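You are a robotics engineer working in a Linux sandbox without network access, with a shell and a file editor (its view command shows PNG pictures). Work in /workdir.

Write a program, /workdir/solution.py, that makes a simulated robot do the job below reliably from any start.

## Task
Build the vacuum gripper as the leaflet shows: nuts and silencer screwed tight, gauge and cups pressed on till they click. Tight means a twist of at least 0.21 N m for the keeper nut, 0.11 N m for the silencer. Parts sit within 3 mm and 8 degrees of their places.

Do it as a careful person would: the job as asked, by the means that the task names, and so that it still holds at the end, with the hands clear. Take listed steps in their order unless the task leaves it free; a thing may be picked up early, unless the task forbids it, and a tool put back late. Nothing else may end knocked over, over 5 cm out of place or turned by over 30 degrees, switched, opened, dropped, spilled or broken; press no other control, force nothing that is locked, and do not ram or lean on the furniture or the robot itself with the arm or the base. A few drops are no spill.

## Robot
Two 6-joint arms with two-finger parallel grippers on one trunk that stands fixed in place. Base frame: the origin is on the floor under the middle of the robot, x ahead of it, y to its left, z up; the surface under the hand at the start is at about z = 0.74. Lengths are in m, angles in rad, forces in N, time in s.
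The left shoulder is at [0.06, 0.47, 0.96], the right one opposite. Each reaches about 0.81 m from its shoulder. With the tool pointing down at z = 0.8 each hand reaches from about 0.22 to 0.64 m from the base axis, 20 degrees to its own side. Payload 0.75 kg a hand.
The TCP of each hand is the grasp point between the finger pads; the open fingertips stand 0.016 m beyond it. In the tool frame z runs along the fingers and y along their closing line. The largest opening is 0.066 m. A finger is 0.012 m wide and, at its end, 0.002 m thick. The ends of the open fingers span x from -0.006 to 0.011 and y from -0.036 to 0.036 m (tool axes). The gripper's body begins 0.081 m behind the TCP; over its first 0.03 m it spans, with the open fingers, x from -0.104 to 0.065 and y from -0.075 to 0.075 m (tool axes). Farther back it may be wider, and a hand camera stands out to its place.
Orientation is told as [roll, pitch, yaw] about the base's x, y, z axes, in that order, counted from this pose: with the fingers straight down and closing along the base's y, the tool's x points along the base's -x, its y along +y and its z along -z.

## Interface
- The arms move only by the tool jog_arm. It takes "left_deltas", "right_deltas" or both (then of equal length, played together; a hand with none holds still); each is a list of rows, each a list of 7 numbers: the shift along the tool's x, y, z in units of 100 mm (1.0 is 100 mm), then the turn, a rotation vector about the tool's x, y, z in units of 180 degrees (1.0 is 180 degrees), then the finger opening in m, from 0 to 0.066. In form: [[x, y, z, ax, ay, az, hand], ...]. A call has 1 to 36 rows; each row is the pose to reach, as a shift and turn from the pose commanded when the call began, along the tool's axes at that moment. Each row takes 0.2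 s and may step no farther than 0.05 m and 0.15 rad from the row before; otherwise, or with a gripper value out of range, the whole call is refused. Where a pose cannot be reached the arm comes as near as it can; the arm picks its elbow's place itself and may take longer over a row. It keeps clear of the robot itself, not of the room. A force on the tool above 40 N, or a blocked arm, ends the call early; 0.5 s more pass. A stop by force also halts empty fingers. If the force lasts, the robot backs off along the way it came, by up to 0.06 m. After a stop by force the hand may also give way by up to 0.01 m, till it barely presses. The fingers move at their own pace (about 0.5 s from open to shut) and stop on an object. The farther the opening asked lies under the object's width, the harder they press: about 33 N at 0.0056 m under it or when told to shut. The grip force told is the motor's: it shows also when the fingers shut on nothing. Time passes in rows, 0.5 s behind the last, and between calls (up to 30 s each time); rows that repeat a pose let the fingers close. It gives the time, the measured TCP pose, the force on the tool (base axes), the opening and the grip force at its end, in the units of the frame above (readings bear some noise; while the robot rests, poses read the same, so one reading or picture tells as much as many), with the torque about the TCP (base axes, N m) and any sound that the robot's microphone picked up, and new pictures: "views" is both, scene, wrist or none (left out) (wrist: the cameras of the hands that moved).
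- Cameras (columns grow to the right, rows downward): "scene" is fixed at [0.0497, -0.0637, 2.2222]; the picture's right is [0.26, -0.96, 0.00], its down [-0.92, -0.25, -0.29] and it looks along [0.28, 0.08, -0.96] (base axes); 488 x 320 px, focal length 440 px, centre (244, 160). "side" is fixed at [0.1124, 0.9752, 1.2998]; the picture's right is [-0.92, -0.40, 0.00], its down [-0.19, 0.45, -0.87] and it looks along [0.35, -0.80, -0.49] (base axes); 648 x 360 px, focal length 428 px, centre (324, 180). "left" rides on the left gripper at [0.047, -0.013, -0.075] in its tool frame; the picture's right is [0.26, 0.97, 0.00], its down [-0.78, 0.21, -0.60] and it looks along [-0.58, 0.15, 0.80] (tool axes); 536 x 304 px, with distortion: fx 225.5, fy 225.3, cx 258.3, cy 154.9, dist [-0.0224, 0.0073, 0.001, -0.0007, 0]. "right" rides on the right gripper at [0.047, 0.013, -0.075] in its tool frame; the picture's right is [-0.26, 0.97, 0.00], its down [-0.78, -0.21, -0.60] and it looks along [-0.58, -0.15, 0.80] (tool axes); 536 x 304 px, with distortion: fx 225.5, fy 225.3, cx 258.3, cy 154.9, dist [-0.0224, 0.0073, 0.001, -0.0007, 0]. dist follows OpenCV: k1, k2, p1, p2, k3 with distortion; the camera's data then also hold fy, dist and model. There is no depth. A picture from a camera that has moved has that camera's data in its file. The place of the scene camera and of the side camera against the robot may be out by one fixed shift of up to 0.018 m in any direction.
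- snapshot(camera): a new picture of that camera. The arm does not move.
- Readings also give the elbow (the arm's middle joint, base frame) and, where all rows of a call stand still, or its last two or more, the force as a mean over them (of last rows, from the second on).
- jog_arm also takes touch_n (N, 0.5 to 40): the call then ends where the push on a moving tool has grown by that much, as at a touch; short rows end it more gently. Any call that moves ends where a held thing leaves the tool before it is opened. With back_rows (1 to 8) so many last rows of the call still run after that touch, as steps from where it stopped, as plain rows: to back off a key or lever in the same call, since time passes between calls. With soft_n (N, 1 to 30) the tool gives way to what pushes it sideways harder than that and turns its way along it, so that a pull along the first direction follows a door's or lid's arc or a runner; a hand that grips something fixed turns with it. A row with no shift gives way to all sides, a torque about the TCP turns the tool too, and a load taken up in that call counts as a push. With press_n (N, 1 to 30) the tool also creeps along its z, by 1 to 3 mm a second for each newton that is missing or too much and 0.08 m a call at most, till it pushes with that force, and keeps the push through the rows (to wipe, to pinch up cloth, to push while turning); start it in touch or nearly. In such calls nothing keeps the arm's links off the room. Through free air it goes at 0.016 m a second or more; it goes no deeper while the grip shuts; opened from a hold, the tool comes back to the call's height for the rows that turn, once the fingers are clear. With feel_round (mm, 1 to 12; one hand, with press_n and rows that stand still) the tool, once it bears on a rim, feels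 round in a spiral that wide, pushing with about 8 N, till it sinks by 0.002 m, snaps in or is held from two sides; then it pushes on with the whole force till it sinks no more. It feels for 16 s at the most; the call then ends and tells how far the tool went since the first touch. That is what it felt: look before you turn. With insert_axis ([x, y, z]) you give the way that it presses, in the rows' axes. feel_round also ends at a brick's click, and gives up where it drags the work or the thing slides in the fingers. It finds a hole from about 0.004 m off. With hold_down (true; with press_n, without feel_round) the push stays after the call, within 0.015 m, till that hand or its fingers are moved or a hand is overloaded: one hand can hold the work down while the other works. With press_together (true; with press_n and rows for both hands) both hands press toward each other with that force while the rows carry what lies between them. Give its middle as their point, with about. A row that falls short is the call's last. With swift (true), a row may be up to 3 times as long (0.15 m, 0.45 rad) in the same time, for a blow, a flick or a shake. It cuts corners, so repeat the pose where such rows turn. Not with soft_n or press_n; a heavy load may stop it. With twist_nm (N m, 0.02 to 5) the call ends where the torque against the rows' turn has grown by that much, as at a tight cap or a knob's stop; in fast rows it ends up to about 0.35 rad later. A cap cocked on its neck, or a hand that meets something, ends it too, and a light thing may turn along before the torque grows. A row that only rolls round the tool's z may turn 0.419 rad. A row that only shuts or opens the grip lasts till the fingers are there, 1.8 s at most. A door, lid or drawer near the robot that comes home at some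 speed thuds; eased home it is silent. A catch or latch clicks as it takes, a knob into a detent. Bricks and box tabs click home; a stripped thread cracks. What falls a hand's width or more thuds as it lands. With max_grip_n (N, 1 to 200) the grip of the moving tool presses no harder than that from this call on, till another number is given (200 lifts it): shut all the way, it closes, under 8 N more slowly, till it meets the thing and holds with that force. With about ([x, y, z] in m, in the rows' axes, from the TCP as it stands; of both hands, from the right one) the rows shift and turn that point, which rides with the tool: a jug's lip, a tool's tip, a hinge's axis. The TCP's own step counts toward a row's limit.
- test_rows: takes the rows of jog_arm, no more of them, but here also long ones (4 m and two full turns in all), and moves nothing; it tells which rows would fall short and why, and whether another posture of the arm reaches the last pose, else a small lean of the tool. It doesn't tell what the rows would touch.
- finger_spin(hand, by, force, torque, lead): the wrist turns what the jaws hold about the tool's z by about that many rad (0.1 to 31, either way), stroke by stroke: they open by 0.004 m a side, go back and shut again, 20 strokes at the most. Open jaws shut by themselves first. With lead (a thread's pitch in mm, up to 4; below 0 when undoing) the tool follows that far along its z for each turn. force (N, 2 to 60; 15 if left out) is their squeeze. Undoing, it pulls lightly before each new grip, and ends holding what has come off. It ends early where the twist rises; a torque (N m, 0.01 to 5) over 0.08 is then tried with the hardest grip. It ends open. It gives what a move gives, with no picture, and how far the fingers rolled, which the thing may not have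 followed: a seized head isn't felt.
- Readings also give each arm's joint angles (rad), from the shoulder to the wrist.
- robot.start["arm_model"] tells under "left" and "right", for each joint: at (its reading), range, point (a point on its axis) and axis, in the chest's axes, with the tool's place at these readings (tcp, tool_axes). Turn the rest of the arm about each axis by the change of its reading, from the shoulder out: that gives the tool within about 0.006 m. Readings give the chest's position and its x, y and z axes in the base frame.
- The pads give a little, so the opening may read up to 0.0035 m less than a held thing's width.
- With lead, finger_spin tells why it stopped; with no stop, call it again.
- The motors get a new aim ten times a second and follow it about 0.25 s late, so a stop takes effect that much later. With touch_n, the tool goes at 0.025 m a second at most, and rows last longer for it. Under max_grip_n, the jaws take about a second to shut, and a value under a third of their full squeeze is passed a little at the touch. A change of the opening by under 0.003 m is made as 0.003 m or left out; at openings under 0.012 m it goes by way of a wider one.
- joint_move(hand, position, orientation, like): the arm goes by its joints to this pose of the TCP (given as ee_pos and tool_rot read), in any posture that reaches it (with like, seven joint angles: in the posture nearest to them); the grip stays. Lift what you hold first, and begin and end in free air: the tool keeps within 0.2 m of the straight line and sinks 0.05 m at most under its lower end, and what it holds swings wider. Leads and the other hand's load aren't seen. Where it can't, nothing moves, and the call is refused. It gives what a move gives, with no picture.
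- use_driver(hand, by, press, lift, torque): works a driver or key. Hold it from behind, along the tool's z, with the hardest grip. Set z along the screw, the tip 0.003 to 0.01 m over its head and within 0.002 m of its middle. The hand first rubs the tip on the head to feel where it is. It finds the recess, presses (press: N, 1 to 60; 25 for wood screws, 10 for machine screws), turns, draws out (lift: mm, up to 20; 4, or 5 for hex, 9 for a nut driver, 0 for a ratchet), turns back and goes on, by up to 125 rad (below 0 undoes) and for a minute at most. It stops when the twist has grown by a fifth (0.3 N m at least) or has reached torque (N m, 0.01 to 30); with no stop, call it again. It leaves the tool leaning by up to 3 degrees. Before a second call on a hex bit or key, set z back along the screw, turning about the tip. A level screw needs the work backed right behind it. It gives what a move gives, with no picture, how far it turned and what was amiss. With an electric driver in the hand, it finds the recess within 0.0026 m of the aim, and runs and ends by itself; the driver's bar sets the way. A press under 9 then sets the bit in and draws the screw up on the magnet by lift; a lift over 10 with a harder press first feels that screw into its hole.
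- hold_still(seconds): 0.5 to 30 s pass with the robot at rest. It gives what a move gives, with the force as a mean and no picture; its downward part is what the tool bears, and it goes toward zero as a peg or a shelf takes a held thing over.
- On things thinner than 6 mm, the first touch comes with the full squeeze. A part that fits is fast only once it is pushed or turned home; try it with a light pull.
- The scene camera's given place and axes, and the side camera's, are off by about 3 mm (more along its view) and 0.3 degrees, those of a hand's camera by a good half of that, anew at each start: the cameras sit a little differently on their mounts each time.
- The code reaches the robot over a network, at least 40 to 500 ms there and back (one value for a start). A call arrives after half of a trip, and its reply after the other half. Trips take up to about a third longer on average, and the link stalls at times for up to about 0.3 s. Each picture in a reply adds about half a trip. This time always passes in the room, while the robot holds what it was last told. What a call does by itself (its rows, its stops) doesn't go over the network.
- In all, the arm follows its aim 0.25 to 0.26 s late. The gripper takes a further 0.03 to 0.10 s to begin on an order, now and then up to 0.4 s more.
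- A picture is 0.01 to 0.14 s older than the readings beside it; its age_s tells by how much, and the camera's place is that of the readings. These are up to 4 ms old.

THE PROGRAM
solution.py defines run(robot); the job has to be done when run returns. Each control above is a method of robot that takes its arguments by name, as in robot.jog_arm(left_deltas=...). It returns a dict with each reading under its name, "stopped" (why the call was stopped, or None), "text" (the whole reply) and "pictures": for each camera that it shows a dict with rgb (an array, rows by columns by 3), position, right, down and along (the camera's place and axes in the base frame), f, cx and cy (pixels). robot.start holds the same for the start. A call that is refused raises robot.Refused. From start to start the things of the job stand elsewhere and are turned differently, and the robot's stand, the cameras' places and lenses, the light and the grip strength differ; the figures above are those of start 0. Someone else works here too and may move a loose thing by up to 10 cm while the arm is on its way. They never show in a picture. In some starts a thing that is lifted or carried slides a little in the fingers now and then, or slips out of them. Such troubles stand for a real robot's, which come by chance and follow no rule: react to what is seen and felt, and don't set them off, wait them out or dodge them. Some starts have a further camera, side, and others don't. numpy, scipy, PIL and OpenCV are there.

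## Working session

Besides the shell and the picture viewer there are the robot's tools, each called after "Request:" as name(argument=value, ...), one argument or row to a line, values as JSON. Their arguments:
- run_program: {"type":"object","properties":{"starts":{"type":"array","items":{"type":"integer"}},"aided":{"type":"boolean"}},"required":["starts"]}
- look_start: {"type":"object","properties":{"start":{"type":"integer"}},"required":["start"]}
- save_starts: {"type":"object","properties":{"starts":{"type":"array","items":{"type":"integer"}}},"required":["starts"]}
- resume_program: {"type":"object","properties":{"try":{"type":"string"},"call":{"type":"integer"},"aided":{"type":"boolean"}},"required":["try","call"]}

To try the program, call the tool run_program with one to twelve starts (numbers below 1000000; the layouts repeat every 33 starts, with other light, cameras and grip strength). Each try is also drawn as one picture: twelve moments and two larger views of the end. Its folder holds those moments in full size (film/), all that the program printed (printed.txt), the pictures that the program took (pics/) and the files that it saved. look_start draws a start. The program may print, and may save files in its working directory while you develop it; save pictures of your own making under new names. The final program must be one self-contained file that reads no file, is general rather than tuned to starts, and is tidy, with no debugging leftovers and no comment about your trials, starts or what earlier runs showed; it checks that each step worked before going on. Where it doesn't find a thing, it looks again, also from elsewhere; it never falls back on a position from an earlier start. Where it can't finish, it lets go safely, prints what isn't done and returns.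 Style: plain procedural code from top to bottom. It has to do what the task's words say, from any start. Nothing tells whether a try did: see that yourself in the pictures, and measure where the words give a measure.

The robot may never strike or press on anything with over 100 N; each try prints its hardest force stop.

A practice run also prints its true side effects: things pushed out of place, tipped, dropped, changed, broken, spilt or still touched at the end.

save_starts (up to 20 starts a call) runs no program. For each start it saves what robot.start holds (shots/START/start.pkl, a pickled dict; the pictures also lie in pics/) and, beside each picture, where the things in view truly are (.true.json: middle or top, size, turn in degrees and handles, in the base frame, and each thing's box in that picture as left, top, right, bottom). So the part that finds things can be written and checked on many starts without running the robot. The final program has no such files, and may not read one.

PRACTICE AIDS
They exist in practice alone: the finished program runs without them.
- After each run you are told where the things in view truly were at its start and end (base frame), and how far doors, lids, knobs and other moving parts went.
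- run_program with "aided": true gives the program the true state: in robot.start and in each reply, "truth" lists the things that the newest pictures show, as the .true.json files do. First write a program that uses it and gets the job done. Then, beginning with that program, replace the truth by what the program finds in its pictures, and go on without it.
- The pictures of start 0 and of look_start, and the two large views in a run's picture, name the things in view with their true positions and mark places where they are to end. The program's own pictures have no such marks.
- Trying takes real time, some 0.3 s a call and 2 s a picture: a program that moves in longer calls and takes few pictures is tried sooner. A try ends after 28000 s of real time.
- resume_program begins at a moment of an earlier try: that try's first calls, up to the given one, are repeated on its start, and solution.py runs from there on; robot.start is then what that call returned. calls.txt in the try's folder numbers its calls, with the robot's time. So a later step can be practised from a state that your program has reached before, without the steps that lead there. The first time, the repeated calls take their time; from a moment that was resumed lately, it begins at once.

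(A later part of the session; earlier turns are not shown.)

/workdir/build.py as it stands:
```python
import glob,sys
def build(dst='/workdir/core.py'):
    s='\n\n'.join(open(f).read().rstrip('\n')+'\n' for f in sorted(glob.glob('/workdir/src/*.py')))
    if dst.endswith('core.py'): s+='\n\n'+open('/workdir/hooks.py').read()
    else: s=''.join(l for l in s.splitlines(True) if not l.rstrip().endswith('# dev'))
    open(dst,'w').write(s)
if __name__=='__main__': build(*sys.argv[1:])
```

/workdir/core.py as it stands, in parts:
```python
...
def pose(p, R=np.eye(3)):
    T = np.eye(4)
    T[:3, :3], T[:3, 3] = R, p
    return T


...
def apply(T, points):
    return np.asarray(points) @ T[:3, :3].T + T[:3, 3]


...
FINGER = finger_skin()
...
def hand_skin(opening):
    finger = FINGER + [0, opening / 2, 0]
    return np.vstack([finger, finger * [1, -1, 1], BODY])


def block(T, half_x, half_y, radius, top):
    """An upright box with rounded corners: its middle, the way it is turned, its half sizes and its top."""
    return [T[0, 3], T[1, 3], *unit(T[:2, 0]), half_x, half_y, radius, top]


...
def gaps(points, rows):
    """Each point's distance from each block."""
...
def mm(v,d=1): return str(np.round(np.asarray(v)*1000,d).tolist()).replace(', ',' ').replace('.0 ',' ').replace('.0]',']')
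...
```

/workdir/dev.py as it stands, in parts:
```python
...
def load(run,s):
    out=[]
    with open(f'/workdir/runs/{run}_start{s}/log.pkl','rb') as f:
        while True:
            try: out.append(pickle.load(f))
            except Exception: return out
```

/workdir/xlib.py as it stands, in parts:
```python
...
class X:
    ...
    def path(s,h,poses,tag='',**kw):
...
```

```bash
cd /workdir; cat src/g_survey.py src/h_handle.py
```

```text
# ------------------------------------------------------------ finding the parts

def find_table(view):
    """Notes the outline of the table's top."""
    grid = level_grid([0.5, 0.0], 0.9)
    blue = cv2.morphologyEx(np.uint8(from_above(view, SHADE["table"], grid) > 0.6), cv2.MORPH_OPEN, np.ones((5, 5)))
    _, labels, stats, _ = cv2.connectedComponentsWithStats(cv2.dilate(blue, np.ones((7, 7))))
    top = grid[(labels == 1 + np.argmax(stats[1:, cv2.CC_STAT_AREA])) & (blue > 0)]
    world["table"] = cv2.approxPolyDP(cv2.convexHull(np.float32(top[:, :2])), 0.004, True)[:, 0].astype(float)


def find_plate(view):
    """The plate's pose as the scene camera has it, or None. Its ends are told apart by the brass: a nipple at one, a ring at the other."""
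    back, fits = inverse(view["T"]), []
    spread = spread_in(back[:3, :3], [0.005, 0.005, 0.008], [0, 0, 0.05])
    circle = 0.0115 * np.array([about_z(a)[:, 0] for a in np.arange(12) * math.pi / 6])
    for _, T in seek(view, MANIFOLD, [0.45, 0.0], 0.5, 3)[:2]:
        for half_turn in (0, math.pi):
            found = fit(view, world["built"], back @ pose([*T[:2, 3], PLATE_TOP], T[:3, :3] @ about_z(half_turn)), spread, (), 4)
            if found and found["match"] > 0.3:
                T = view["T"] @ found["T"]
                ends = [sample(view["rgb"], pixels(view, apply(found["T"], size * circle + [0, y, 0.006]))).mean(0) @ [1, 0, -1]
                        for y in (0.118, -0.118) for size in (0.25, 1)]
                right_way = T[:3, 0] @ world["plate"][:3, 0] if "plate" in world else np.dot(ends, [1, -1, -1, 1])
                fits.append((found["count"] * (1 + 0.3 * np.sign(right_way)), T))
    return max(fits, key=lambda f: f[0])[1] if fits else None


def find_furniture(view):
    """Notes the robot's stand, the leaflet, which leans back from its front edge, and the rail."""
    world["furniture"], world["covers"] = [block(pose(np.zeros(3)), 0.17, 0.6, 0, 0.83)], []
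    grid = level_grid([0.5, 0.0], 0.8) + 0.012 * UP
    things = np.uint8((from_above(view, SHADE["any"], grid) > 0.6) & (inset(grid) > 0.01))
    things = cv2.morphologyEx(cv2.medianBlur(things, 5), cv2.MORPH_OPEN, np.ones((31, 21)))
    count, labels, stats, _ = cv2.connectedComponentsWithStats(things)
    if count > 1:
        sheet = grid[labels == 1 + np.argmax(stats[1:, cv2.CC_STAT_AREA])]
        edge = np.array([sheet[sheet[:, 1] == y][0] for y in np.unique(sheet[:, 1])])
        lines = [(about_z(a), x) for a in np.arange(-0.7, 0.7, 0.01) for x in (edge @ about_z(a))[::5, 0]]
        R, x = max(lines, key=lambda line: np.exp(-((edge @ line[0][:, 0] - line[1]) / 0.004) ** 2).sum())
        along = (edge @ R)[abs(edge @ R[:, 0] - x) < 0.008, 1]
        front, half = pose(R @ [x, (along.min() + along.max()) / 2, TABLE], R), np.ptp(along) / 2 + 0.002
        world["furniture"] += [block(front @ at_mm(96 + 13 * k, 0), 0.1, half + 0.006, 0, TABLE + 0.0225 * (k + 1)) for k in range(14)]
        world["covers"].append((apply(front, [(x, y, z) for y in (-half, half) for x, z in ((-0.002, 0), (0.155, 0.27))]), SHADE))
    cover_furniture(view)
    for score, T in seek(view, RAIL, [0.45, 0.0], 0.75, 3)[:1]:
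        if score > 0.3:
            world["furniture"].append(block(T, 0.023, 0.103, 0, TABLE + 0.022))
            world["covers"].append((apply(T, RAIL["corners"] * [1.15, 1.03, 1]), ["grey", "white"]))


def loose_parts(kind):
    held = [arm["held"] for arm in world["arms"]]
    return [part for part in world["parts"] if part["kind"] is kind and not part["built"] and all(part is not other for other in held)]


def middle_of(part):
    return apply(part["T"], part["kind"]["height"] / 2 * UP)


def give_up_place(part):
    """Takes note that a part is not where it was thought to be."""
    say("GONE", part["kind"]["name"], mm(middle_of(part), 0))  # dev
    world["empty"].append((part["kind"], middle_of(part)))
    part.update(hint=middle_of(part), T=None, seen=False)


def cover_furniture(view):
    for points, materials in world["covers"]:
        cover(view, points, materials)
    for y in (118, -118):
        cover(view, apply(world["plate"] @ at_mm(0, y), box_corners(13, 13, 0, 10)), ["bronze", "orange"])


def survey_scene(view):
    """Finds the loose parts in the scene camera's picture, but keeps what a hand's camera saw where the picture bears it out."""
    cover(view, apply(shifted(world["plate"], (TABLE - PLATE_TOP) * UP), MANIFOLD["corners"]), ["grey", "white", "black", "any"])
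    find_furniture(view)
    cover_furniture(view)
    for part in world["parts"]:
        if part["T"] is not None and not part["built"] and not (part["seen"] and colour_fit(view, part["kind"], part["T"], 0.005)[0] > 0.2):
            part.update(hint=middle_of(part), T=None, seen=False)
    for part in world["parts"]:
        if part["T"] is not None:
            cover(view, apply(part["T"], part["kind"]["corners"]))
    for kind in KINDS.values():
        lost = [part for part in loose_parts(kind) if part["T"] is None]
        for _, T in seek(view, kind, [0.45, 0.0], 0.75, len(lost) + 4) if lost else ():
            score, T = colour_fit(view, kind, T)
            tried = any(other is kind and np.linalg.norm(T[:2, 3] - point[:2]) < 0.025 for other, point in world["empty"])
            if lost and score > 0.25 and not tried and (kind["name"] in world["handled"] or floor_under(T[:3, 3]) == TABLE):
                if not kind["round"]:
                    spread = spread_in(view["T"][:3, :3].T, [0.004, 0.004, 0], [0, 0, 0.08])
                    found = fit(view, kind["model"], inverse(view["T"]) @ T, spread)
                    T = view["T"] @ found["T"] if found else T
                say("scene", kind["name"], "%.2f" % score, mm(T[:3, 3], 0), "%.1f" % T[2, 2])  # dev
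                lost.sort(key=lambda part: -np.linalg.norm(part.get("hint", UP)[:2] - T[:2, 3]))
                lost[-1]["score"] = score  # dev
                lost.pop().update(T=T, seen=False)
                cover(view, apply(T, kind["corners"]))


def loose_bodies(view, skip=None):
    """The loose parts near the camera, which may hide things from it."""
    near = [part for part in world["parts"] if part["T"] is not None and not part["built"] and part is not skip
            and np.linalg.norm((part["T"] - view["T"])[:3, 3]) < 0.25]
    return [(shape, inverse(view["T"]) @ part["T"] @ local) for part in near for shape, local in part["kind"]["model"]]


def sight_part(view, part, guesses, doubt):
    """Fits a loose part to a hand's picture near each guess of its pose; gives the best fit, with its pose under 'place', or None."""
    kind, back, fits = part["kind"], inverse(view["T"]), []
    for T in guesses:
        on_plate = floor_under(T[:3, 3]) > TABLE
        yaw = 0 if kind["round"] and abs(T[2, 2]) > 0.95 else (40 if kind["round"] else 10) * doubt
        spread = spread_in(back[:3, :3], [doubt, doubt, 0.004 if on_plate else 0.0015], [0.025 if on_plate else 0.004] * 2 + [yaw])
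        fixed = [(shape, back @ world["plate"] @ local) for shape, local in world["built"]]
        found = fit(view, kind["model"], back @ T, spread, fixed + loose_bodies(view, part), 4)
        if found:
            place = view["T"] @ found["T"]
            fits.append(dict(found, place=place, colour=colour_fit(view, kind, place)[0]))
    found = max(fits, key=lambda f: f["match"] + 0.5 * f["colour"] - 0.005 * f["surprise"], default=None)
    say("  part", kind["name"], fs(found), found and "c%.2f" % found["colour"], found and "up%.2f" % found["place"][2, 2])  # dev
    show(view, [(kind["model"], found["T"])] if found else [], "part")  # dev
    return found if found and found["match"] > 0.4 and found["count"] > 12 and found["match"] + 0.5 * found["colour"] > 0.55 else None


def recognise(view, part, centre, radius):
    """Looks for a part around centre in a hand's picture, however it lies, and notes its pose; gives whether it was found."""
    kind = part["kind"]
    others = [other for other in world["parts"] if other is not part and other["T"] is not None]
    clash = lambda T, other: np.linalg.norm((apply(T, kind["height"] / 2 * UP) - middle_of(other))[:2]) < 0.3 * (kind["width"] + other["kind"]["width"]) + 0.003
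    cover_furniture(view)
    guesses = [T for score, T in seek(view, kind, centre, radius, 5) if score > 0.12][:20]
    for x, y in dict(STEPS)[kind["name"]]:
        seat = world["plate"] @ at_mm(x, y, kind["seat"])
        if np.linalg.norm(seat[:2, 3] - centre[:2]) < radius:
            guesses = [shifted(seat, height * UP) for height in np.arange(0, kind["entry"] + 0.002, 0.009)] + guesses
    guesses = [T for T in guesses if not any(clash(T, other) for other in others if other["kind"] is kind or other["seen"] > other["built"])]
    found = sight_part(view, part, guesses[:12], 0.003)
    if found:
        part.update(T=found["place"], seen=True)
        for other in others:
            if not other["built"] and not other["seen"] and clash(part["T"], other):
                other["T"] = None
    return bool(found)


def look_at(point, distance, twist):
    """A picture of point from a hand's camera, from the side that twist asks for; None where no arm gets there."""
    skin, rows, options = hand_skin(OPEN), blocks(), []
    for arm in world["arms"]:
        for heading in np.linspace(-1.2, 1.2, 7):
            for lean in (-0.3, -0.1, 0.1, 0.3, 0.5):
                R = hand_axes(bearing(arm, point) + heading, lean)
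                T = pose(point - R @ apply(arm["mount"], distance * UP), R)
                if strain(solve(arm, T)) < math.inf and clearance(T, skin, rows) > 0.015:
                    options.append((strain(solve(arm, T)) + abs(heading - twist) + 2 * (lean + 0.2) ** 2 + 0.5 * parked(arm), arm, T))
    if not options:
        return None
    _, arm, T = min(options, key=lambda option: option[0])
    make_way(arm)
    arm["grip"] = OPEN
    travel(arm, solve(arm, T))
    view = look(arm)
    if floor_under(point) > TABLE:
        sight_plate(view, loose_bodies(view))
    return view


def inspect(part):
    """Looks closely at where a part is thought to be, from several sides if need be."""
    point = middle_of(part)
    for distance, twist in ((0.17, 0.0), (0.2, 1.2), (0.2, -1.2)):
        view = look_at(point, distance, twist)
        if view and recognise(view, part, point, 0.04):
            return
    give_up_place(part)


def sweep(kind):
    """Looks for the lost parts of a kind with the hands' cameras: where they last were, and then all over the table."""
    places = [np.array([x, y, TABLE]) for y in np.arange(-0.45, 0.6, 0.18) for x in (0.3, 0.47, 0.64)]
    lost = [part for part in loose_parts(kind) if part["T"] is None]
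    stops = [(np.array([*part["hint"][:2], floor_under(part["hint"])]), twist) for part in lost if "hint" in part for twist in (0.0, 1.0, -1.0)]
    near = stops[0][0] if stops else world["plate"][:3, 3]
    stops += [(place, 0.0) for place in sorted(places, key=lambda place: np.linalg.norm(place - near)) if inset(place) > 0]
    for point, twist in stops:
        view = look_at(point, 0.24, twist) if lost else None
        while view and lost and recognise(view, lost[-1], point, 0.14):
            lost.pop()


def survey(kind):
    """Looks over the table with the arms out of the way, and makes sure of the parts of this kind."""
    make_way()
    view = take_picture("scene")
    view["T"] = shifted(view["T"], world["shift"])
    plate = find_plate(view)
    if plate is not None and (np.linalg.norm((plate - world["plate"])[:2, 3]) > 0.006 or apart(plate, world["plate"])[1] > 0.04):
        move_plate(pose([*plate[:2, 3], world["plate"][2, 3]], plate[:3, :3]))
    survey_scene(view)
    sweep(kind)
# --------------------------------------------------------- taking and placing

def sight_held(view):
    """Fits the held part to the picture, first as it was gripped and then as if it had slid, and notes how it lies."""
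    arm = view["arm"]
    back, kind = inverse(arm["mount"]), arm["held"]["kind"]
    T, fits = back @ arm["in hand"], []
    for shift, angle, tries in ((0.0007, 0.005, 0), (0.0025, 0.06, 3), (0.005, 0.15, 4)):
        if len(fits) < 2 or max(f["match"] if f else 0 for f in fits) < 0.45:
            spread = spread_in(back[:3, :3], [shift, 0.0008, shift], [0.004, angle, 0.004])
            spread[:3] += np.cross(spread[3:].T, T[:3, 3] - apply(back, GRIP)).T
            fits.append(fit(view, kind["model"], T, spread, (), tries))
    found = max(zip(fits, (0, 0.12, 0.15)), key=lambda f: f[0]["match"] - f[1] if f[0] else 0)[0]
    say("  held", *["%s |" % fs(f) for f in fits], "SLID" * (found is not fits[0]), found and change(arm["in hand"], arm["mount"] @ found["T"]))  # dev
    if found and found["match"] > 0.42:
        arm["in hand"] = arm["mount"] @ found["T"]
        return found
    return None


def held_pose(arm):
    return hand_pose(arm) @ arm["in hand"]


def steer(arm, T, tip, slack):
    """Brings the tool's point tip to its place under T, and turns the tool only where it is off by more than slack."""
    here = hand_pose(arm)
    if apart(here, T)[1] > slack and solve(arm, T) is not None:
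        return move(arm, [solve(arm, T)], 0.06)
    return slide(arm, apply(T, tip) - apply(here, tip), tip, rest=1)


def approach(arm, part, frame, grip):
    """Brings the open hand round a part, by sight."""
    kind, back = part["kind"], inverse(grip)
    make_way(arm)
    part["T"], arm["grip"] = frame, min(OPEN, kind["width"] + 0.02)
    travel(arm, raised(arm, frame @ back, (frame @ back)[2, 3] + 0.045))
    rise, doubt = 0.045, 0.005
    for _ in range(7):
        view = look(arm)
        found = sight_part(view, part, [part["T"]], doubt)
        if found:
            part.update(T=found["place"], seen=True)
        elif rise:
            recognise(view, part, part["T"][:3, 3], 0.03) or give_up_place(part)
            raise Trouble("the %s is not as it was seen" % kind["name"])
        if apart(part["T"], frame)[0] > 0.012:
            raise Trouble("the %s has moved" % kind["name"])
        goal, doubt = part["T"] @ back, 0.001
        miss, askew = apply(goal, GRIP) - apply(hand_pose(arm), GRIP), apart(hand_pose(arm), goal)[1]
        say("approach", kind["name"], "miss", mm(miss), "turn", mm(askew, 0), "off", mm((part["T"] - frame)[:3, 3]))  # dev
        if np.linalg.norm(miss) < 0.0013:
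            break
        if rise < 0.04 or askew < 0.05:
            rise = 0.018 if rise > 0.04 else 0.0
        steer(arm, shifted(goal, rise * UP), GRIP, 0.05 if rise > 0.04 else 1)


def close_on(arm, part):
    """Shuts the fingers, which square the part between them."""
    kind = part["kind"]
    set_grip(arm, 0)
    if arm["opening"] > kind["width"] + 0.001:
        set_grip(arm, 0, 3)
    say("closed", mm(arm["opening"]))  # dev
    if not -0.004 < arm["opening"] - kind["width"] < 0.002:
        part["seen"] = False
        raise Trouble("the fingers did not close on the %s" % kind["name"])
    lies = inverse(hand_pose(arm)) @ part["T"]
    x, z = np.array([0, np.sign(lies[1, 0]), 0]), unit(lies[:3, 2] * [1, 0, 1])
    R, pinch = np.column_stack([x, np.cross(z, x), z]), apply(inverse(lies), GRIP) * [0, 1, 1]
    arm["in hand"] = pose(GRIP - R @ pinch, R)
    arm["held"], arm["hold"] = part, arm["opening"]
    part.update(T=None, fast=False)
    world["handled"].add(kind["name"])


def take(carry):
    """Grips a loose part as planned and lifts it."""
    arm, part = carry["arm"], carry["part"]
    approach(arm, part, carry["from"], carry["grip"])
    close_on(arm, part)
    slide(arm, 0.03 * UP, GRIP, 0.06)
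    sight_held(look(arm))


def let_go(arm, T, margin):
    """Opens the hand on the part at T and rises from it."""
    part, arm["held"] = arm["held"], None
    part.update(T=T, seen=False)
    set_grip(arm, arm["opening"] + margin + 0.001)
    anchor(arm)
    slide(arm, 0.03 * UP, GRIP, 0.06)


def set_down(arm, frame):
    """Puts the held part on the table, as frame has it."""
    part = arm["held"]
    corners = part["kind"]["corners"]
    above = frame @ inverse(arm["in hand"])
    travel(arm, raised(arm, above, above[2, 3] + 0.02))
    sight_held(look(arm))
    if apart(held_pose(arm), frame)[1] > 0.06:
        steer(arm, shifted(frame, 0.02 * UP) @ inverse(arm["in hand"]), GRIP, 0)
    for clear, speed, free in ((0.004, 0.03, True), (-0.003, 0.015, False)):
        lowest = min(apply(held_pose(arm), corners)[:, 2].min(), apply(hand_pose(arm), hand_skin(arm["opening"]))[:, 2].min() + 0.002)
        slide(arm, free * (frame - held_pose(arm))[:3, 3] * [1, 1, 0] + (TABLE + clear - lowest) * UP, GRIP, speed, rest=1, free=free)
    say("set down", mm(held_pose(arm)[:3, 3]), mm(held_pose(arm)[:3, 2], 0), *forces(arm))  # dev
    T = shifted(frame, (held_pose(arm) - frame)[:3, 3] * [1, 1, 0])
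    let_go(arm, T, 0.012)
    view = look(arm)
    found = sight_part(view, part, [T], 0.003)
    if found:
        part.update(T=found["place"], seen=True)
    elif not recognise(view, part, T[:3, 3], 0.08):
        give_up_place(part)


def put_away(arm):
    """Sets the held part down at the best free place, as near to upright as the hand can turn it."""
    part, grips = arm["held"], [(0.0, arm["in hand"])]
    kind, rows = part["kind"], blocks()
    for rests in (kind["rests"][:1], kind["rests"][1:]):
        spots = [spot @ rest for spot in free_spots(part, [arm], 8) for rest in rests]
        puts = [put for spot in spots for put in stances(arm, kind, spot, grips, 0.012, rows).values()]
        if puts:
            return set_down(arm, min(puts, key=lambda put: put[0] + 3 * np.linalg.norm((put[1] - hand_pose(arm))[:2, 3]))[1])
    T = held_pose(arm)
    spot = min(free_spots(part, [arm], 8), key=lambda spot: np.linalg.norm((spot - T)[:2, 3]))
    R = about_z(bearing(arm, spot[:3, 3]) - bearing(arm, T[:3, 3])) @ T[:3, :3]
    return set_down(arm, pose(spot[:3, 3] - UP * (kind["corners"] @ R[2]).min(), R))


def recover():
    """Frees the hands after a trouble."""
    for arm in world["arms"]:
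        part, arm["held"] = arm["held"], None
        if part and set_grip(arm, 0, 3) and arm["opening"] > 0.004:
            arm["held"], arm["hold"] = part, arm["opening"]
            put_away(arm)
        elif part:
            part.update(T=None, seen=False, hint=held_pose(arm)[:3, 3])
            say("DROPPED", mm(part["hint"]))  # dev
        elif arm["grip"] == 0:
            set_grip(arm, arm["opening"] + 0.014)
        if not parked(arm) and hand_pose(arm)[2, 3] < TRAVEL:
            slide(arm, 0.03 * UP, GRIP, 0.06, free=False)
            anchor(arm)
```

```bash
cd /workdir; cat src/i_fit.py src/j_job.py
```

```text
# ------------------------------------------------------- pushing and screwing

PUSH = {"loose": 8, "tight": 16, "snap": 24, "thread": 4}
PITCH = {"nut": 0.00125, "silencer": 0.0015}
TWIST = {"nut": 0.3, "silencer": 0.2}


def offer(arm, local):
    """Looks at the held part and the plate; gives the part's pose, the pose that it is to have, and whether both were seen."""
    view, kind = look(arm), arm["held"]["kind"]
    held = sight_held(view)
    T = inverse(arm["mount"]) @ arm["in hand"]
    found = sight_plate(view, [(shape, T @ place) for shape, place in kind["model"]] + loose_bodies(view))
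    show(view, [(kind["model"], T)] + ([(world["built"], found["T"])] if found else []), "offer")  # dev
    goal, T = held_pose(arm) @ inverse(view["T"] @ T) @ world["plate"] @ local, held_pose(arm)
    if kind["round"]:
        goal = goal @ pose(np.zeros(3), about_z(yaw_of(inverse(goal) @ T)))
    say("offer", fs(found), "miss", mm(goal[:3, 3] - T[:3, 3]), "turn", mm(turn_vector(goal[:3, :3] @ T[:3, :3].T), 0), truth_of(kind["name"], T[:3, 3]))  # dev
    return T, goal, np.array([bool(held), bool(found)])


def line_up(arm, frame):
    """Brings the held part to just above where it enters its seat, frame; gives the tool's pose for the part when home."""
    kind, local = arm["held"]["kind"], inverse(world["plate"]) @ frame
    rise, slack = (0.018, 0.035) if kind["round"] else (0.028, 0.012)
    travel(arm, solve(arm, shifted(frame, (kind["entry"] + rise) * UP) @ inverse(arm["in hand"])))
    sightings = np.zeros(2)
    for k in range(10):
        T, goal, seen = offer(arm, local)
        sightings += seen
        if k > 0 and not sightings.all():
            raise Trouble("the %s is not seen" % ("plate" if sightings[0] else kind["name"]))
        if rise < 0.004 and np.linalg.norm((goal - T)[:2, 3]) < 0.0005 + 0.0001 * max(0, k - 4):
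            break
        turning = k < 6 and apart(T, goal)[1] > slack * (1 if rise > 0.01 and k < 3 else 2.5)
        rise = max(rise, 0.012) if turning else 0.008 if rise > 0.01 else 0.003
        steer(arm, shifted(goal, (kind["entry"] + rise) * UP) @ inverse(arm["in hand"]), arm["in hand"][:3, 3], 0 if turning else 1)
    return shifted(hand_pose(arm), (goal - held_pose(arm))[:3, 3])


def height_over(arm, home):
    return apply(hand_pose(arm), GRIP)[2] - apply(home, GRIP)[2]


def press(arm, home, force, limit, depth):
    """Sinks along the upright line through the tool's pose home, pushing from force up to limit (N) where it is held up,
    till it is depth below home or clicks; then eases off."""
    trim, height, still, world["heard"] = np.zeros(3), height_over(arm, home), 0, ""
    for _ in range(40):
        off = (apply(hand_pose(arm), GRIP) - apply(home, GRIP)) * [1, 1, 0]
        trim = np.clip(trim - 0.5 * off, -0.003, 0.003)
        reply = bear(arm, shifted(home, (height - 0.0015) * UP + trim), force)
        sunk, height = height - height_over(arm, home), height_over(arm, home)
        say("press %.1f h" % force, mm(height), "d", change(shifted(home, height * UP), hand_pose(arm)), *forces(arm))  # dev
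        still = still + 1 if sunk < 0.0004 and force >= limit else 0
        if reply["stopped"] or height < -depth or still > 1 or clicked() or np.linalg.norm(off) > 0.004:
            break
        force = min(limit, force + float(np.clip(2.5 - 1000 * sunk, -1, 2.5)) + 0.1 * force * (sunk < 0.0004))
    if not reply["stopped"] and limit > 5:
        bear(arm, shifted(home, height * UP), -1, 2)


def clicked():
    return "snap" in world["heard"] or "click" in world["heard"]


def push_in(arm, home):
    """Pushes the held part as far home as the grip allows, or to where its thread begins; gives whether it went in."""
    part, foot = arm["held"], arm["in hand"][:3, 3]
    joint, entry = part["kind"]["joint"], part["kind"]["entry"]
    last = {"loose": 0.002, "thread": 0.009}.get(joint, entry - 0.003)
    for height in (max(entry - 0.005, last), last):
        if height_over(arm, home) > height + 0.002:
            slide(arm, (height - height_over(arm, home)) * UP, foot, 0.02, rest=1, free=False)
            say("entered", mm(height), mm(height_over(arm, home)), *forces(arm))  # dev
            if joint in ("loose", "thread") and height_over(arm, home) > height + 0.004:
                break
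    press(arm, home, 3.0, PUSH[joint], {"tight": -0.001, "loose": 0.0}.get(joint, 0.002))
    part["fast"] = clicked()
    return part["fast"] or height_over(arm, home) < last + 0.001 * (joint == "loose")


def push_top(arm, part, local):
    """From just above a part that stands in its seat, pushes it home with the shut fingertips on its top."""
    kind, seat = part["kind"], world["plate"] @ local
    tip = np.array([0.0025 - 0.006 * np.clip(hand_pose(arm)[2, 0] / 0.15, -1, 1), 0, 0.016])
    set_grip(arm, 0)
    slide(arm, apply(part["T"], (kind["height"] + 0.002) * UP) - apply(hand_pose(arm), tip), tip, rest=1)
    home = shifted(hand_pose(arm), apply(seat, kind["height"] * UP) - apply(hand_pose(arm), tip))
    press(arm, home, 6.0, 10 if kind["joint"] == "loose" else 31, 0.007)
    part["fast"] = clicked() or abs(height_over(arm, home)) < 0.0035
    say("TOP", mm(height_over(arm, home)), clicked())  # dev
    part["T"] = shifted(seat, max(0.0, height_over(arm, home)) * UP)
    anchor(arm)
    slide(arm, 0.015 * UP, GRIP, 0.06)
    set_grip(arm, kind["width"] + 0.02)
    sight_seated(arm, part, local)


def swing(arm, T, axis, angle, sink=0.0, pace=0.135, **options):
    """Turns the tool from T about the upright through axis while it sinks."""
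    n = int(abs(angle) / pace) + 2
    steps = np.minimum(np.minimum(np.arange(n) + 0.6, n - np.arange(n) - 0.4), 1)
    path = [solve(arm, nudged(T, s * np.array([0, 0, -sink, 0, 0, angle]), axis)) for s in np.cumsum(steps) / steps.sum()]
    return follow(arm, [q for q in path if q is not None] or [arm["q"] + arm["offsets"]], **options)


def seat_held(arm, seat):
    """Brings the held part into its seat and lets it go there."""
    part = arm["held"]
    kind, local = part["kind"], inverse(world["plate"]) @ seat
    for _ in range(3):
        seat = world["plate"] @ local
        put = seat_stances(arm, kind, seat, [(0.0, arm["in hand"])], blocks()).get(0)
        if not put:
            raise Trouble("the %s cannot be seated as it lies in the hand" % kind["name"])
        home = line_up(arm, put[1])
        if push_in(arm, home):
            break
        say("NOT IN")  # dev
        slide(arm, (kind["entry"] + 0.012 - height_over(arm, home)) * UP, GRIP, 0.04)
    else:
        raise Trouble("the %s does not go into its place" % kind["name"])
    height = height_over(arm, home)
    if kind["joint"] == "thread":
        arc = arc_of(arm, kind, seat, arm["in hand"], blocks())[0]
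        swing(arm, shifted(home, height * UP), (home @ arm["in hand"])[:3, 3], -arc, pace=0.1, free=False, push=4, twist_nm=TWIST[kind["name"]])
    let_go(arm, shifted(world["plate"] @ local, max(0.0, height) * UP), 0.008)
    if sight_seated(arm, part, local) and kind["joint"] in ("tight", "snap") and on_seat(part, seat) and not part["fast"]:
        push_top(arm, part, local)


def sight_seated(arm, part, local):
    """Looks at a part just let go on its seat, from elsewhere too if need be; gives whether the hand is still above it."""
    view = look(arm)
    sight_plate(view, loose_bodies(view))
    found = sight_part(view, part, [part["T"], world["plate"] @ local], 0.001)
    if found:
        part.update(T=found["place"], seen=True)
    else:
        inspect(part)
    say("SEATED", part["kind"]["name"], part["T"] is not None and mm((inverse(world["plate"]) @ part["T"] - local)[:3, 3]), truth_of(part["kind"]["name"], (world["plate"] @ local)[:3, 3]))  # dev
    return bool(found)


def on_seat(part, seat):
    """Whether a part stands over its seat, no higher than where it enters."""
    if part["T"] is None or not upright(part["T"]):
        return False
    x, y, z = apply(inverse(seat), part["T"][:3, 3])
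    square = part["kind"]["round"] or abs(math.sin(yaw_of(part["T"]) - yaw_of(seat))) < 0.05
    return square and math.hypot(x, y) < 0.003 and -0.004 < z < part["kind"]["entry"] + 0.003


def is_home(part, seat, slack):
    return on_seat(part, seat) and part["T"][2, 3] < seat[2, 3] + slack and (part["kind"]["joint"] == "loose" or part["fast"])


def push_again(part, seat):
    """Comes back to a part that stands too high in its seat, and pushes on its top."""
    kind, local, rows = part["kind"], inverse(world["plate"]) @ seat, blocks(part)
    grips = [(lean ** 2, grip_at([0, 0, kind["height"] + 0.01], lean)) for lean in LEANS]
    gets = [stances(arm, kind, seat, grips, -kind["width"], rows) for arm in world["arms"]]
    plan = cheapest(best_carry(arm, grips, get, get) for arm, get in zip(world["arms"], gets))
    if plan:
        approach(plan["arm"], part, pose(part["T"][:3, 3], plan["from"][:3, :3]), plan["grip"] @ at_mm(0, 0, -12))
        push_top(plan["arm"], part, local)


def screw_tight(part, seat):
    """Turns a part on its thread, stroke by stroke, till it stops two strokes in a row; gives whether it is down and tight."""
    kind, rows = part["kind"], blocks(part)
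    pitch, twist = PITCH[kind["name"]] / (2 * math.pi), TWIST[kind["name"]]
    options = [(*arc_of(arm, kind, seat, grip, rows), cost + 0.5 * parked(arm), arm, grip) for arm in world["arms"] for cost, grip in grips_of(kind)]
    arc, frame, _, arm, grip = max(options, key=lambda option: option[0] - option[2] if option[0] else -math.inf)
    if not arc:
        return False
    say("SCREW", arm["name"], "arc %.2f" % arc, "lean %.0f" % math.degrees(math.acos(-grip[2, 2])))  # dev
    approach(arm, part, pose(part["T"][:3, 3], frame[:3, :3]), grip)
    first, total, looked, seated, stops = part["T"][2, 3], 0.0, 0.0, 0.0, 0
    while total < 50:
        start, arm["grip"] = hand_pose(arm), 0.0
        stroke, pace = (min(arc, 0.5), 0.05) if stops else (arc, 0.135)
        reply = swing(arm, start, part["T"][:3, 3], -stroke, pitch * stroke, pace, free=False, push=2, wait=1 + stops, twist_nm=twist)
        turned = (yaw_of(start) - yaw_of(hand_pose(arm)) + 0.5) % (2 * math.pi) - 0.5
        gripped = abs(arm["opening"] - kind["width"]) < 0.005
        say("turned %.2f of %.2f total %.1f" % (turned, stroke, total + turned), *forces(arm))  # dev
        stops = stops + 1 if "torque" in (reply["stopped"] or "") else 0
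        total += max(turned, 0.4)
        part["T"][2, 3] = max(seat[2, 3], part["T"][2, 3] - pitch * turned)
        arm["grip"] = kind["width"] + 0.016
        if reply["stopped"]:
            set_grip(arm, arm["grip"])
            anchor(arm)
            slide(arm, apply(part["T"], [0, 0, kind["hold"]]) - apply(hand_pose(arm), GRIP), GRIP, rest=1)
        goal = pose(part["T"][:3, 3], frame[:3, :3]) @ inverse(grip)
        swing(arm, nudged(goal, np.array([0, 0, 0, 0, 0, -turned]), part["T"][:3, 3]), part["T"][:3, 3], turned, wait=1)
        if total > looked + 3 or stops or not gripped:
            found = sight_part(look(arm), part, [part["T"]], 0.001)
            if found:
                part["T"][:3, 3] += 0.6 * (found["place"] - part["T"])[:3, 3]
                seated += (total - looked) * (part["T"][2, 3] < seat[2, 3] + 0.0007)
            elif not gripped:
                give_up_place(part)
                raise Trouble("the %s came off" % kind["name"])
            looked = total
            say("  at", mm((part["T"] - seat)[:3, 3]), "seated %.1f" % seated, truth_of(kind["name"], seat[:3, 3]))  # dev
        down = part["T"][2, 3] < seat[2, 3] + 0.0022
        if (stops > 1 and down) or stops > 3 or seated > 14 or (total > 16 and not down and part["T"][2, 3] > first - 0.0012):
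            break
        miss = apply(part["T"], [0, 0, kind["hold"]]) - apply(hand_pose(arm), GRIP)
        if np.linalg.norm(miss) > (0.0015 if stops else 0.003):
            slide(arm, miss, GRIP, rest=1)
    slide(arm, 0.03 * UP, GRIP, 0.06)
    return down and (stops > 1 or seated > 14)
# ------------------------------------------------------------------- the job

PLATE_VIEWS = [(-0.02, 0.03, 0.19, 0.0, 0.0), (0.0, 0.08, 0.09, 0.1, 0.9), (0.0, -0.03, 0.09, 0.3, -0.3), (-0.01, 0.09, 0.07, -0.1, -0.7)]


def learn(arm):
    """Looks at the plate from several sides, which tells how far the arm's readings are off; gives whether they agreed."""
    make_way(arm)
    for height in (0.0, 0.04, -0.02):
        seen, skin, rows = 0, hand_skin(OPEN), blocks()
        for x, y, z, lean, twist in PLATE_VIEWS:
            point = world["plate"][:3, 3] + [x, y * arm["side"], max(0.07, z + height)]
            inward = unit((arm["shoulder"] - point) * [1, 1, 0])
            poses = (pose(point + back * inward, hand_axes(bearing(arm, point) + twist * arm["side"], tilt))
                     for back in np.arange(0, 0.3, 0.02) for tilt in np.arange(lean, 0.46, 0.05))
            T = next((T for T in poses if stance_cost(arm, T, skin, rows, 0.03) < 1.8), None)
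            if T is not None:
                travel(arm, solve(arm, T))
                found = sight_plate(look(arm), tries=6)
                seen += bool(found)
                say("learn", arm["name"], fs(found), mm(arm["offsets"], 0), mm(world["plate"][:3, 3]))  # dev
        arm["learnt"] = seen > 2
        if arm["learnt"]:
            return True
        world["sightings"] = [sighting for sighting in world["sightings"] if sighting[0] is not arm]
        calibrate()
    return False


def get_ready(robot):
    """Finds the table and the plate, and sets both arms and the scene camera true by the plate."""
    world.update(robot=robot, arms=[make_arm(name, robot.start) for name in ("left", "right")], heard="", built=list(PLATE),
                 sightings=[], errors=np.zeros(len(DOUBT)), doubt=np.diag(DOUBT ** 2), empty=[], handled=set(), shift=np.zeros(3),
                 parts=[{"kind": kind, "T": None, "seen": False, "fast": False, "built": False} for kind in KINDS.values() for _ in range(kind["count"])])
    for arm in world["arms"]:
        move(arm, [raised(arm, hand_pose(arm), 0.97), PARK])
    for _ in range(3):
        view = take_picture("scene")
        find_table(view)
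        plate = find_plate(view)
        if plate is not None:
            break
    else:
        raise Trouble("the plate is not found")
    view["T"] = shifted(view["T"], (PLATE_TOP - plate[2, 3]) * UP)
    world["plate"] = world["plate guess"] = pose([*plate[:2, 3], PLATE_TOP], plate[:3, :3])
    survey_scene(view)
    if not all(learn(arm) for arm in world["arms"]):
        raise Trouble("a hand's camera does not find the plate")
    world["shift"] = (world["plate"] - plate)[:3, 3]
    say("shift", mm(world["shift"]))  # dev


def next_carry(kind, seat):
    """What to carry next toward this seat: a part that lies on the plate comes first, and fallen ones come last."""
    loose = [part for part in loose_parts(kind) if part["T"] is not None]
    in_the_way = [part for part in loose if floor_under(middle_of(part)) > TABLE]
    standing = [part for part in in_the_way[:1] or loose if upright(part["T"])]
    carry = None if in_the_way else plan_ahead()
    if carry is None and standing:
        carry = plan_part(standing, seat)
    for part in in_the_way[:1] or loose:
        if carry is None and not part["seen"] and not upright(part["T"]):
            inspect(part)
            return next_carry(kind, seat)
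        if carry is None and not upright(part["T"]):
            carry = plan_righting(part)
    return carry


def work_on(kind, local, record):
    """Does the next thing needed for a seat on the plate; gives the part once it is home there."""
    seat = world["plate"] @ local
    part = next((part for part in loose_parts(kind) if on_seat(part, seat)), None)
    if part and not part["seen"]:
        inspect(part)
    elif part and kind["joint"] != "thread" and is_home(part, seat, 0.0029 if record["pushes"] else 0.002):
        return part
    elif part and record["pushes"] < 2:
        record["pushes"] += 1
        if kind["joint"] != "thread":
            push_again(part, seat)
        elif screw_tight(part, seat):
            return part
    else:
        carry, record["pushes"] = next_carry(kind, seat), 0
        if carry is None:
            record["misses"] += 1
            for part in loose_parts(kind):
                if part["T"] is not None and not part["seen"]:
                    inspect(part)
            raise Trouble("no %s is found that can be taken" % kind["name"])
        say("PLAN", kind["name"], mm(local[:2, 3], 0), carry["arm"]["name"], carry["final"], round(carry["cost"], 2), "lean", round(math.degrees(math.acos(-carry["grip"][2, 2]))), "from", mm(carry["from"][:3, 3], 0), "to", mm(carry["to"][:3, 3], 0))  # dev
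        take(carry)
        if carry["final"]:
            seat_held(carry["arm"], seat)
        else:
            set_down(carry["arm"], carry["to"])
    return None


def fill_seat(kind, local, look_round):
    """Fits a part of this kind at its place on the plate, with fresh starts after troubles; gives whether it is home."""
    record = {"pushes": 0, "misses": 0}
    world["empty"] = []
    for _ in range(24):
        try:
            if look_round:
                recover()
                survey(kind)
            part, look_round = work_on(kind, local, record), any(part["T"] is None for part in loose_parts(kind))
            if part:
                part.update(T=world["plate"] @ local, built=True)
                world["built"] += [(shape, local @ place) for shape, place in kind["model"]]
                say("BUILT", kind["name"], mm(local[:2, 3], 0))  # dev
                return True
        except (Trouble, world["robot"].Refused) as trouble:
            print("Trying again: %s." % trouble)
            say("TROUBLE", trouble)  # dev
            look_round = True
        if record["misses"] > 2:
            break
    return False


def clear_hands():
    for _ in range(3):
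        try:
            recover()
            return make_way()
        except (Trouble, world["robot"].Refused) as trouble:
            print("While clearing the hands: %s." % trouble)


def run(robot):
    left = [(KINDS[name], x, y, k == 0) for name, places in STEPS for k, (x, y) in enumerate(places)]
    try:
        get_ready(robot)
    except (Trouble, robot.Refused) as trouble:
        print("Cannot begin: %s." % trouble)
    else:
        while left and fill_seat(left[0][0], at_mm(*left[0][1:3], left[0][0]["seat"]), left[0][3]):
            left.pop(0)
    if "furniture" in world:
        clear_hands()
    print("Not fitted: %s." % ", ".join(step[0]["name"] for step in left) if left else "The vacuum gripper is built.")
```

View /workdir/start0/pics/000_scene.png

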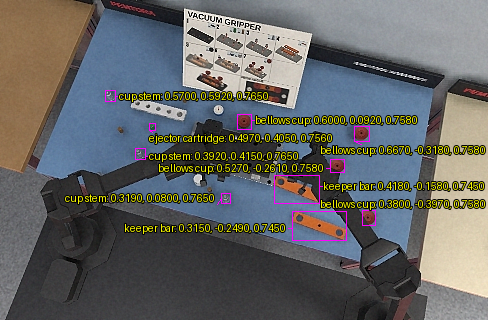

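```bash
cd /workdir; cat solution.py; python - <<'E'
import pickle,numpy as np,collections,re
d=pickle.load(open('runs/024_start130/probe.pkl','rb'))
print(len(d))
c=collections.Counter(re.sub(r'[-\d.]+','#',x[3])[:200] for x in d)
for k,v in c.most_common(12): print(v,repr(k))
E
```

```text
import sys
sys.path.insert(0,'/workdir')
from dev import *
def run(robot):
    world.update(robot=Logged(robot),arms=[make_arm(h,robot.start) for h in('left','right')],heard='')
    for arm in world["arms"]: move(arm, [raised(arm, hand_pose(arm), 0.97), PARK])
    a=world['arms'][1];move(a,[solve(a,pose([0.35,-0.25,0.97],hand_axes(0.6,0.1)))])
    rng=np.random.default_rng(0);out=[];O=forward(a,a['command'])
    B=np.array([block(pose(np.zeros(3)),0.17,0.6,0,0.83)])
    while len(out)<500:
        T=pose([rng.uniform(0.17,0.33),rng.uniform(-0.3,0.05),rng.uniform(0.75,0.8)],hand_axes(rng.uniform(-3.1,3.1),rng.uniform(0,0.8)*(rng.random()<0.8)));op=rng.choice([0.034,0.056])
        c=clearance(T,hand_skin(op),B)
        if strain(solve(a,T))==math.inf or not -0.005<c<0.035: continue
        rows=[];q0=a['command'];q1=solve(a,shifted(T,UP*0.15))
        if q1 is None: continue
        for U in [forward(a,q0+(q1-q0)*k/3) for k in(1,2,3)]+[T]:
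            D=inverse(O)@U;rows.append([*map(float,10*D[:3,3]),*map(float,turn_vector(D[:3,:3])/math.pi),float(op)])
        try: t=robot.test_rows(right_deltas=rows)['text']
        except robot.Refused as e: t='REF '+str(e)
        out.append((T,op,c,t))
    pickle.dump(out,open('probe.pkl','wb'))
500
323 'every row is in reach'
135 "right hand would fall short: row # (row #: the arm would meet the robot's body; short by # m and # rad; no clear posture reaches the last pose from here; it does with the tool turned by [#, #, #] rad "
36 "right hand would fall short: row # (row #: the arm would meet the robot's body; short by # m and # rad; no clear posture reaches the last pose from here)"
3 "right hand would fall short: row # (row #: the arm would meet the robot's body; short by # m and # rad; another posture of the arm reaches the last pose)"
2 'right hand would fall short: row #, # (row #: joint # at its end (# is at the shoulder); short by # m and # rad; no clear posture reaches the last pose from here; it does with the tool turned by [#, #'
1 'right hand would fall short: row #, # (row #: joint # at its end (# is at the shoulder); short by # m and # rad; another posture of the arm reaches the last pose)'
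```

```bash
cd /workdir; python build.py; python - <<'E'
import pickle,numpy as np,collections,re
from core import *
d=pickle.load(open('runs/024_start130/probe.pkl','rb'))
d=[x for x in d if 'joint' not in x[3].split('short by')[0]]
y=np.array(["body" in x[3] for x in d])
pts=[apply(x[0],hand_skin(x[1])) for x in d]
res=[]
for hx in np.arange(0.10,0.22,0.005):
  for top in np.arange(0.76,1.0,0.01):
    B=np.array([block(pose(np.zeros(3)),hx,0.6,0,top)])
    g=np.array([gaps(p[p[:,0]<0.26],B).min(initial=1) for p in pts])
    # threshold needed to include all refused
    th=g[y].max();th95=np.percentile(g[y],97)
    res.append(((g[~y]<=th).sum(),(g[~y]<=th95).sum(),round(hx,3),round(top,3),round(th,4),round(th95,4)))
res.sort()
for r in res[:12]: print(r)
res.sort(key=lambda r:r[1])
for r in res[:8]: print(r)
print(y.sum(),(~y).sum())
E
```

```text
(np.int64(133), np.int64(106), np.float64(0.12), np.float64(0.86), np.float64(0.0527), np.float64(0.0494))
(np.int64(135), np.int64(108), np.float64(0.115), np.float64(0.86), np.float64(0.0577), np.float64(0.0541))
(np.int64(136), np.int64(108), np.float64(0.11), np.float64(0.86), np.float64(0.0627), np.float64(0.0591))
(np.int64(136), np.int64(112), np.float64(0.125), np.float64(0.86), np.float64(0.0484), np.float64(0.0448))
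(np.int64(136), np.int64(120), np.float64(0.145), np.float64(0.87), np.float64(0.0278), np.float64(0.0253))
(np.int64(138), np.int64(110), np.float64(0.14), np.float64(0.87), np.float64(0.0327), np.float64(0.0291))
(np.int64(138), np.int64(111), np.float64(0.105), np.float64(0.86), np.float64(0.0677), np.float64(0.0641))
(np.int64(139), np.int64(111), np.float64(0.1), np.float64(0.86), np.float64(0.0727), np.float64(0.069))
(np.int64(139), np.int64(119), np.float64(0.165), np.float64(0.88), np.float64(0.0077), np.float64(0.005))
(np.int64(140), np.int64(111), np.float64(0.135), np.float64(0.87), np.float64(0.0377), np.float64(0.0341))
(np.int64(140), np.int64(111), np.float64(0.16), np.float64(0.88), np.float64(0.0127), np.float64(0.0091))
(np.int64(140), np.int64(121), np.float64(0.175), np.float64(0.89), np.float64(-0.0023), np.float64(-0.005))
(np.int64(181), np.int64(95), np.float64(0.2), np.float64(0.83), np.float64(0.0017), np.float64(-0.0043))
(np.int64(181), np.int64(95), np.float64(0.21), np.float64(0.84), np.float64(-0.0083), np.float64(-0.0143))
(np.int64(189), np.int64(105), np.float64(0.185), np.float64(0.84), np.float64(0.0083), np.float64(0.002))
(np.int64(198), np.int64(105), np.float64(0.195), np.float64(0.85), np.float64(-0.0017), np.float64(-0.008))
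(np.int64(198), np.int64(105), np.float64(0.205), np.float64(0.86), np.float64(-0.0117), np.float64(-0.018))
(np.int64(198), np.int64(105), np.float64(0.215), np.float64(0.87), np.float64(-0.0217), np.float64(-0.028))
(np.int64(133), np.int64(106), np.float64(0.12), np.float64(0.86), np.float64(0.0527), np.float64(0.0494))
(np.int64(168), np.int64(107), np.float64(0.19), np.float64(0.82), np.float64(0.0122), np.float64(0.0069))
174 323
```

```bash
cd /workdir; python - <<'E'
import pickle,numpy as np,collections,re
from core import *
d=pickle.load(open('runs/024_start130/probe.pkl','rb'))
d=[x for x in d if 'joint' not in x[3].split('short by')[0]]
y=np.array(["body" in x[3] for x in d])
short=np.array([float(re.search(r'short by ([\d.]+)',x[3]).group(1)) if "body" in x[3] else 0 for x in d])
print(np.percentile(short[y],[0,10,50,90,100]))
print(collections.Counter(x[3].split('(')[0] for x in d))
# by y position
Y=np.array([x[0][1,3] for x in d]);C=np.array([x[2] for x in d])
for a in np.arange(-0.3,0.05,0.05):
    m=(Y>=a)&(Y<a+0.05)
    print('%.2f'%a,[ '%d/%d'%(y[m&(C>=c)&(C<c+0.01)].sum(),(m&(C>=c)&(C<c+0.01)).sum()) for c in np.arange(-0.005,0.035,0.01)])
# by direction of the base -x in tool frame
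for x,yy,s in sorted(zip(d,y,short),key=lambda t:-t[0][2]):
    if yy and x[2]>0.02: print(mm(x[0][:3,3],0),'-x in tool',np.round(-x[0][0,:3],2),'up',np.round(x[0][2,:3],2),x[1],'c %.3f'%x[2],s)
E
```

```text
[0.003  0.008  0.036  0.0738 0.105 ]
Counter({'every row is in reach': 323, 'right hand would fall short: row 4 ': 174})
-0.30 ['13/15', '6/12', '1/12', '0/18']
-0.25 ['11/13', '10/16', '2/18', '0/11']
-0.20 ['18/19', '6/13', '2/14', '0/17']
-0.15 ['13/16', '7/17', '4/30', '0/13']
-0.10 ['21/21', '2/15', '2/23', '1/25']
-0.05 ['14/17', '7/20', '1/18', '0/15']
-0.00 ['22/29', '9/20', '2/17', '0/23']
[238 -98 794] -x in tool [-0.55  0.84 -0.  ] up [ 0.  0. -1.] 0.034 c 0.026 0.005
[238 -58 796] -x in tool [ 0.28 -0.96 -0.01] up [-0.05  0.   -1.  ] 0.034 c 0.023 0.009
[234 -120 795] -x in tool [ 0.24  0.97 -0.  ] up [-0.01  0.   -1.  ] 0.034 c 0.021 0.017
```

```bash
cd /workdir; cat > /tmp/fitb.py <<'E'
import pickle,numpy as np,collections,re,sys
sys.path.insert(0,'/workdir')
from core import *
d=pickle.load(open('runs/024_start130/probe.pkl','rb'))
d=[x for x in d if 'joint' not in x[3].split('short by')[0]]
y=np.array(["body" in x[3] for x in d])
Ts=np.array([x[0] for x in d]);ops=np.array([x[1] for x in d])
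def edges(x0,x1,y0,y1,z0,z1):
    P=[]
    t=np.linspace(0,1,9)
    for a in (x0,x1):
        for b in (y0,y1): P+= [(a,b,z0+(z1-z0)*s) for s in t]
        for c in (z0,z1): P+= [(a,y0+(y1-y0)*s,c) for s in t]
    for b in (y0,y1):
        for c in (z0,z1): P+= [(x0+(x1-x0)*s,b,c) for s in t]
    return np.array(P)/1000
def dist(p):
    hx,top=p[:2]/1000
    S=np.vstack([edges(p[2],p[3],-p[4],p[4],-120,p[5]),edges(p[6],0,-p[7],p[7],-125,p[8]),edges(0,p[9],-p[10],p[10],-110,p[11])])
    W=np.einsum('nij,mj->nmi',Ts[:,:3,:3],S)+Ts[:,None,:3,3]
    F=FINGER[FINGER[:,2]<-0.035][::3]
    Fs=np.concatenate([(F[None]+ops[:,None,None]*[0,.5,0])*[1,s,1] for s in(1,-1)],1)
    W=np.concatenate([W,np.einsum('nij,nmj->nmi',Ts[:,:3,:3],Fs)+Ts[:,None,:3,3]],1)
    u,v=W[...,0]-hx,W[...,2]-top
    return (np.hypot(u.clip(0),v.clip(0))+np.minimum(np.maximum(u,v),0)).min(1)*1000-p[12]
p0=np.array([160,850,-30,30,75,-81,-104,26,-81,62,28,-69,15.])
sd=np.array([30,30,10,10,5,5,8,15,8,8,10,8,15.])
def loss(p):
    g=dist(p);return np.logaddexp(0,np.where(y,g,-g)/1.5).sum()+0.5*(((p-p0)/sd)**2).sum()
from scipy.optimize import minimize
r=minimize(loss,p0,method='Powell',options=dict(maxfev=2500,xtol=0.3))
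p=r.x;print(np.round(p,1),r.fun);g=dist(p);print('missed',(g[y]>0).sum(),np.sort(g[y])[-10:].round(1),'false',(g[~y]<0).sum(),np.sort(g[~y])[:10].round(1))
E
time python /tmp/fitb.py
```

```text
[ 154.3  830.8  -30.9   27.7   67.4  -47.  -101.7   24.2  -99.5   62.6
    9.3  -83.1   19.3] 112.58128236308266
missed 13 [ 1.8  2.2  2.3  2.8  4.1  5.1  6.2  7.4  8.9 12.5] false 13 [-6.7 -6.1 -3.1 -2.7 -2.6 -2.1 -2.1 -2.1 -2.  -1.4]
real	1m24.323s
user	1m16.911s
sys	0m7.543s
```

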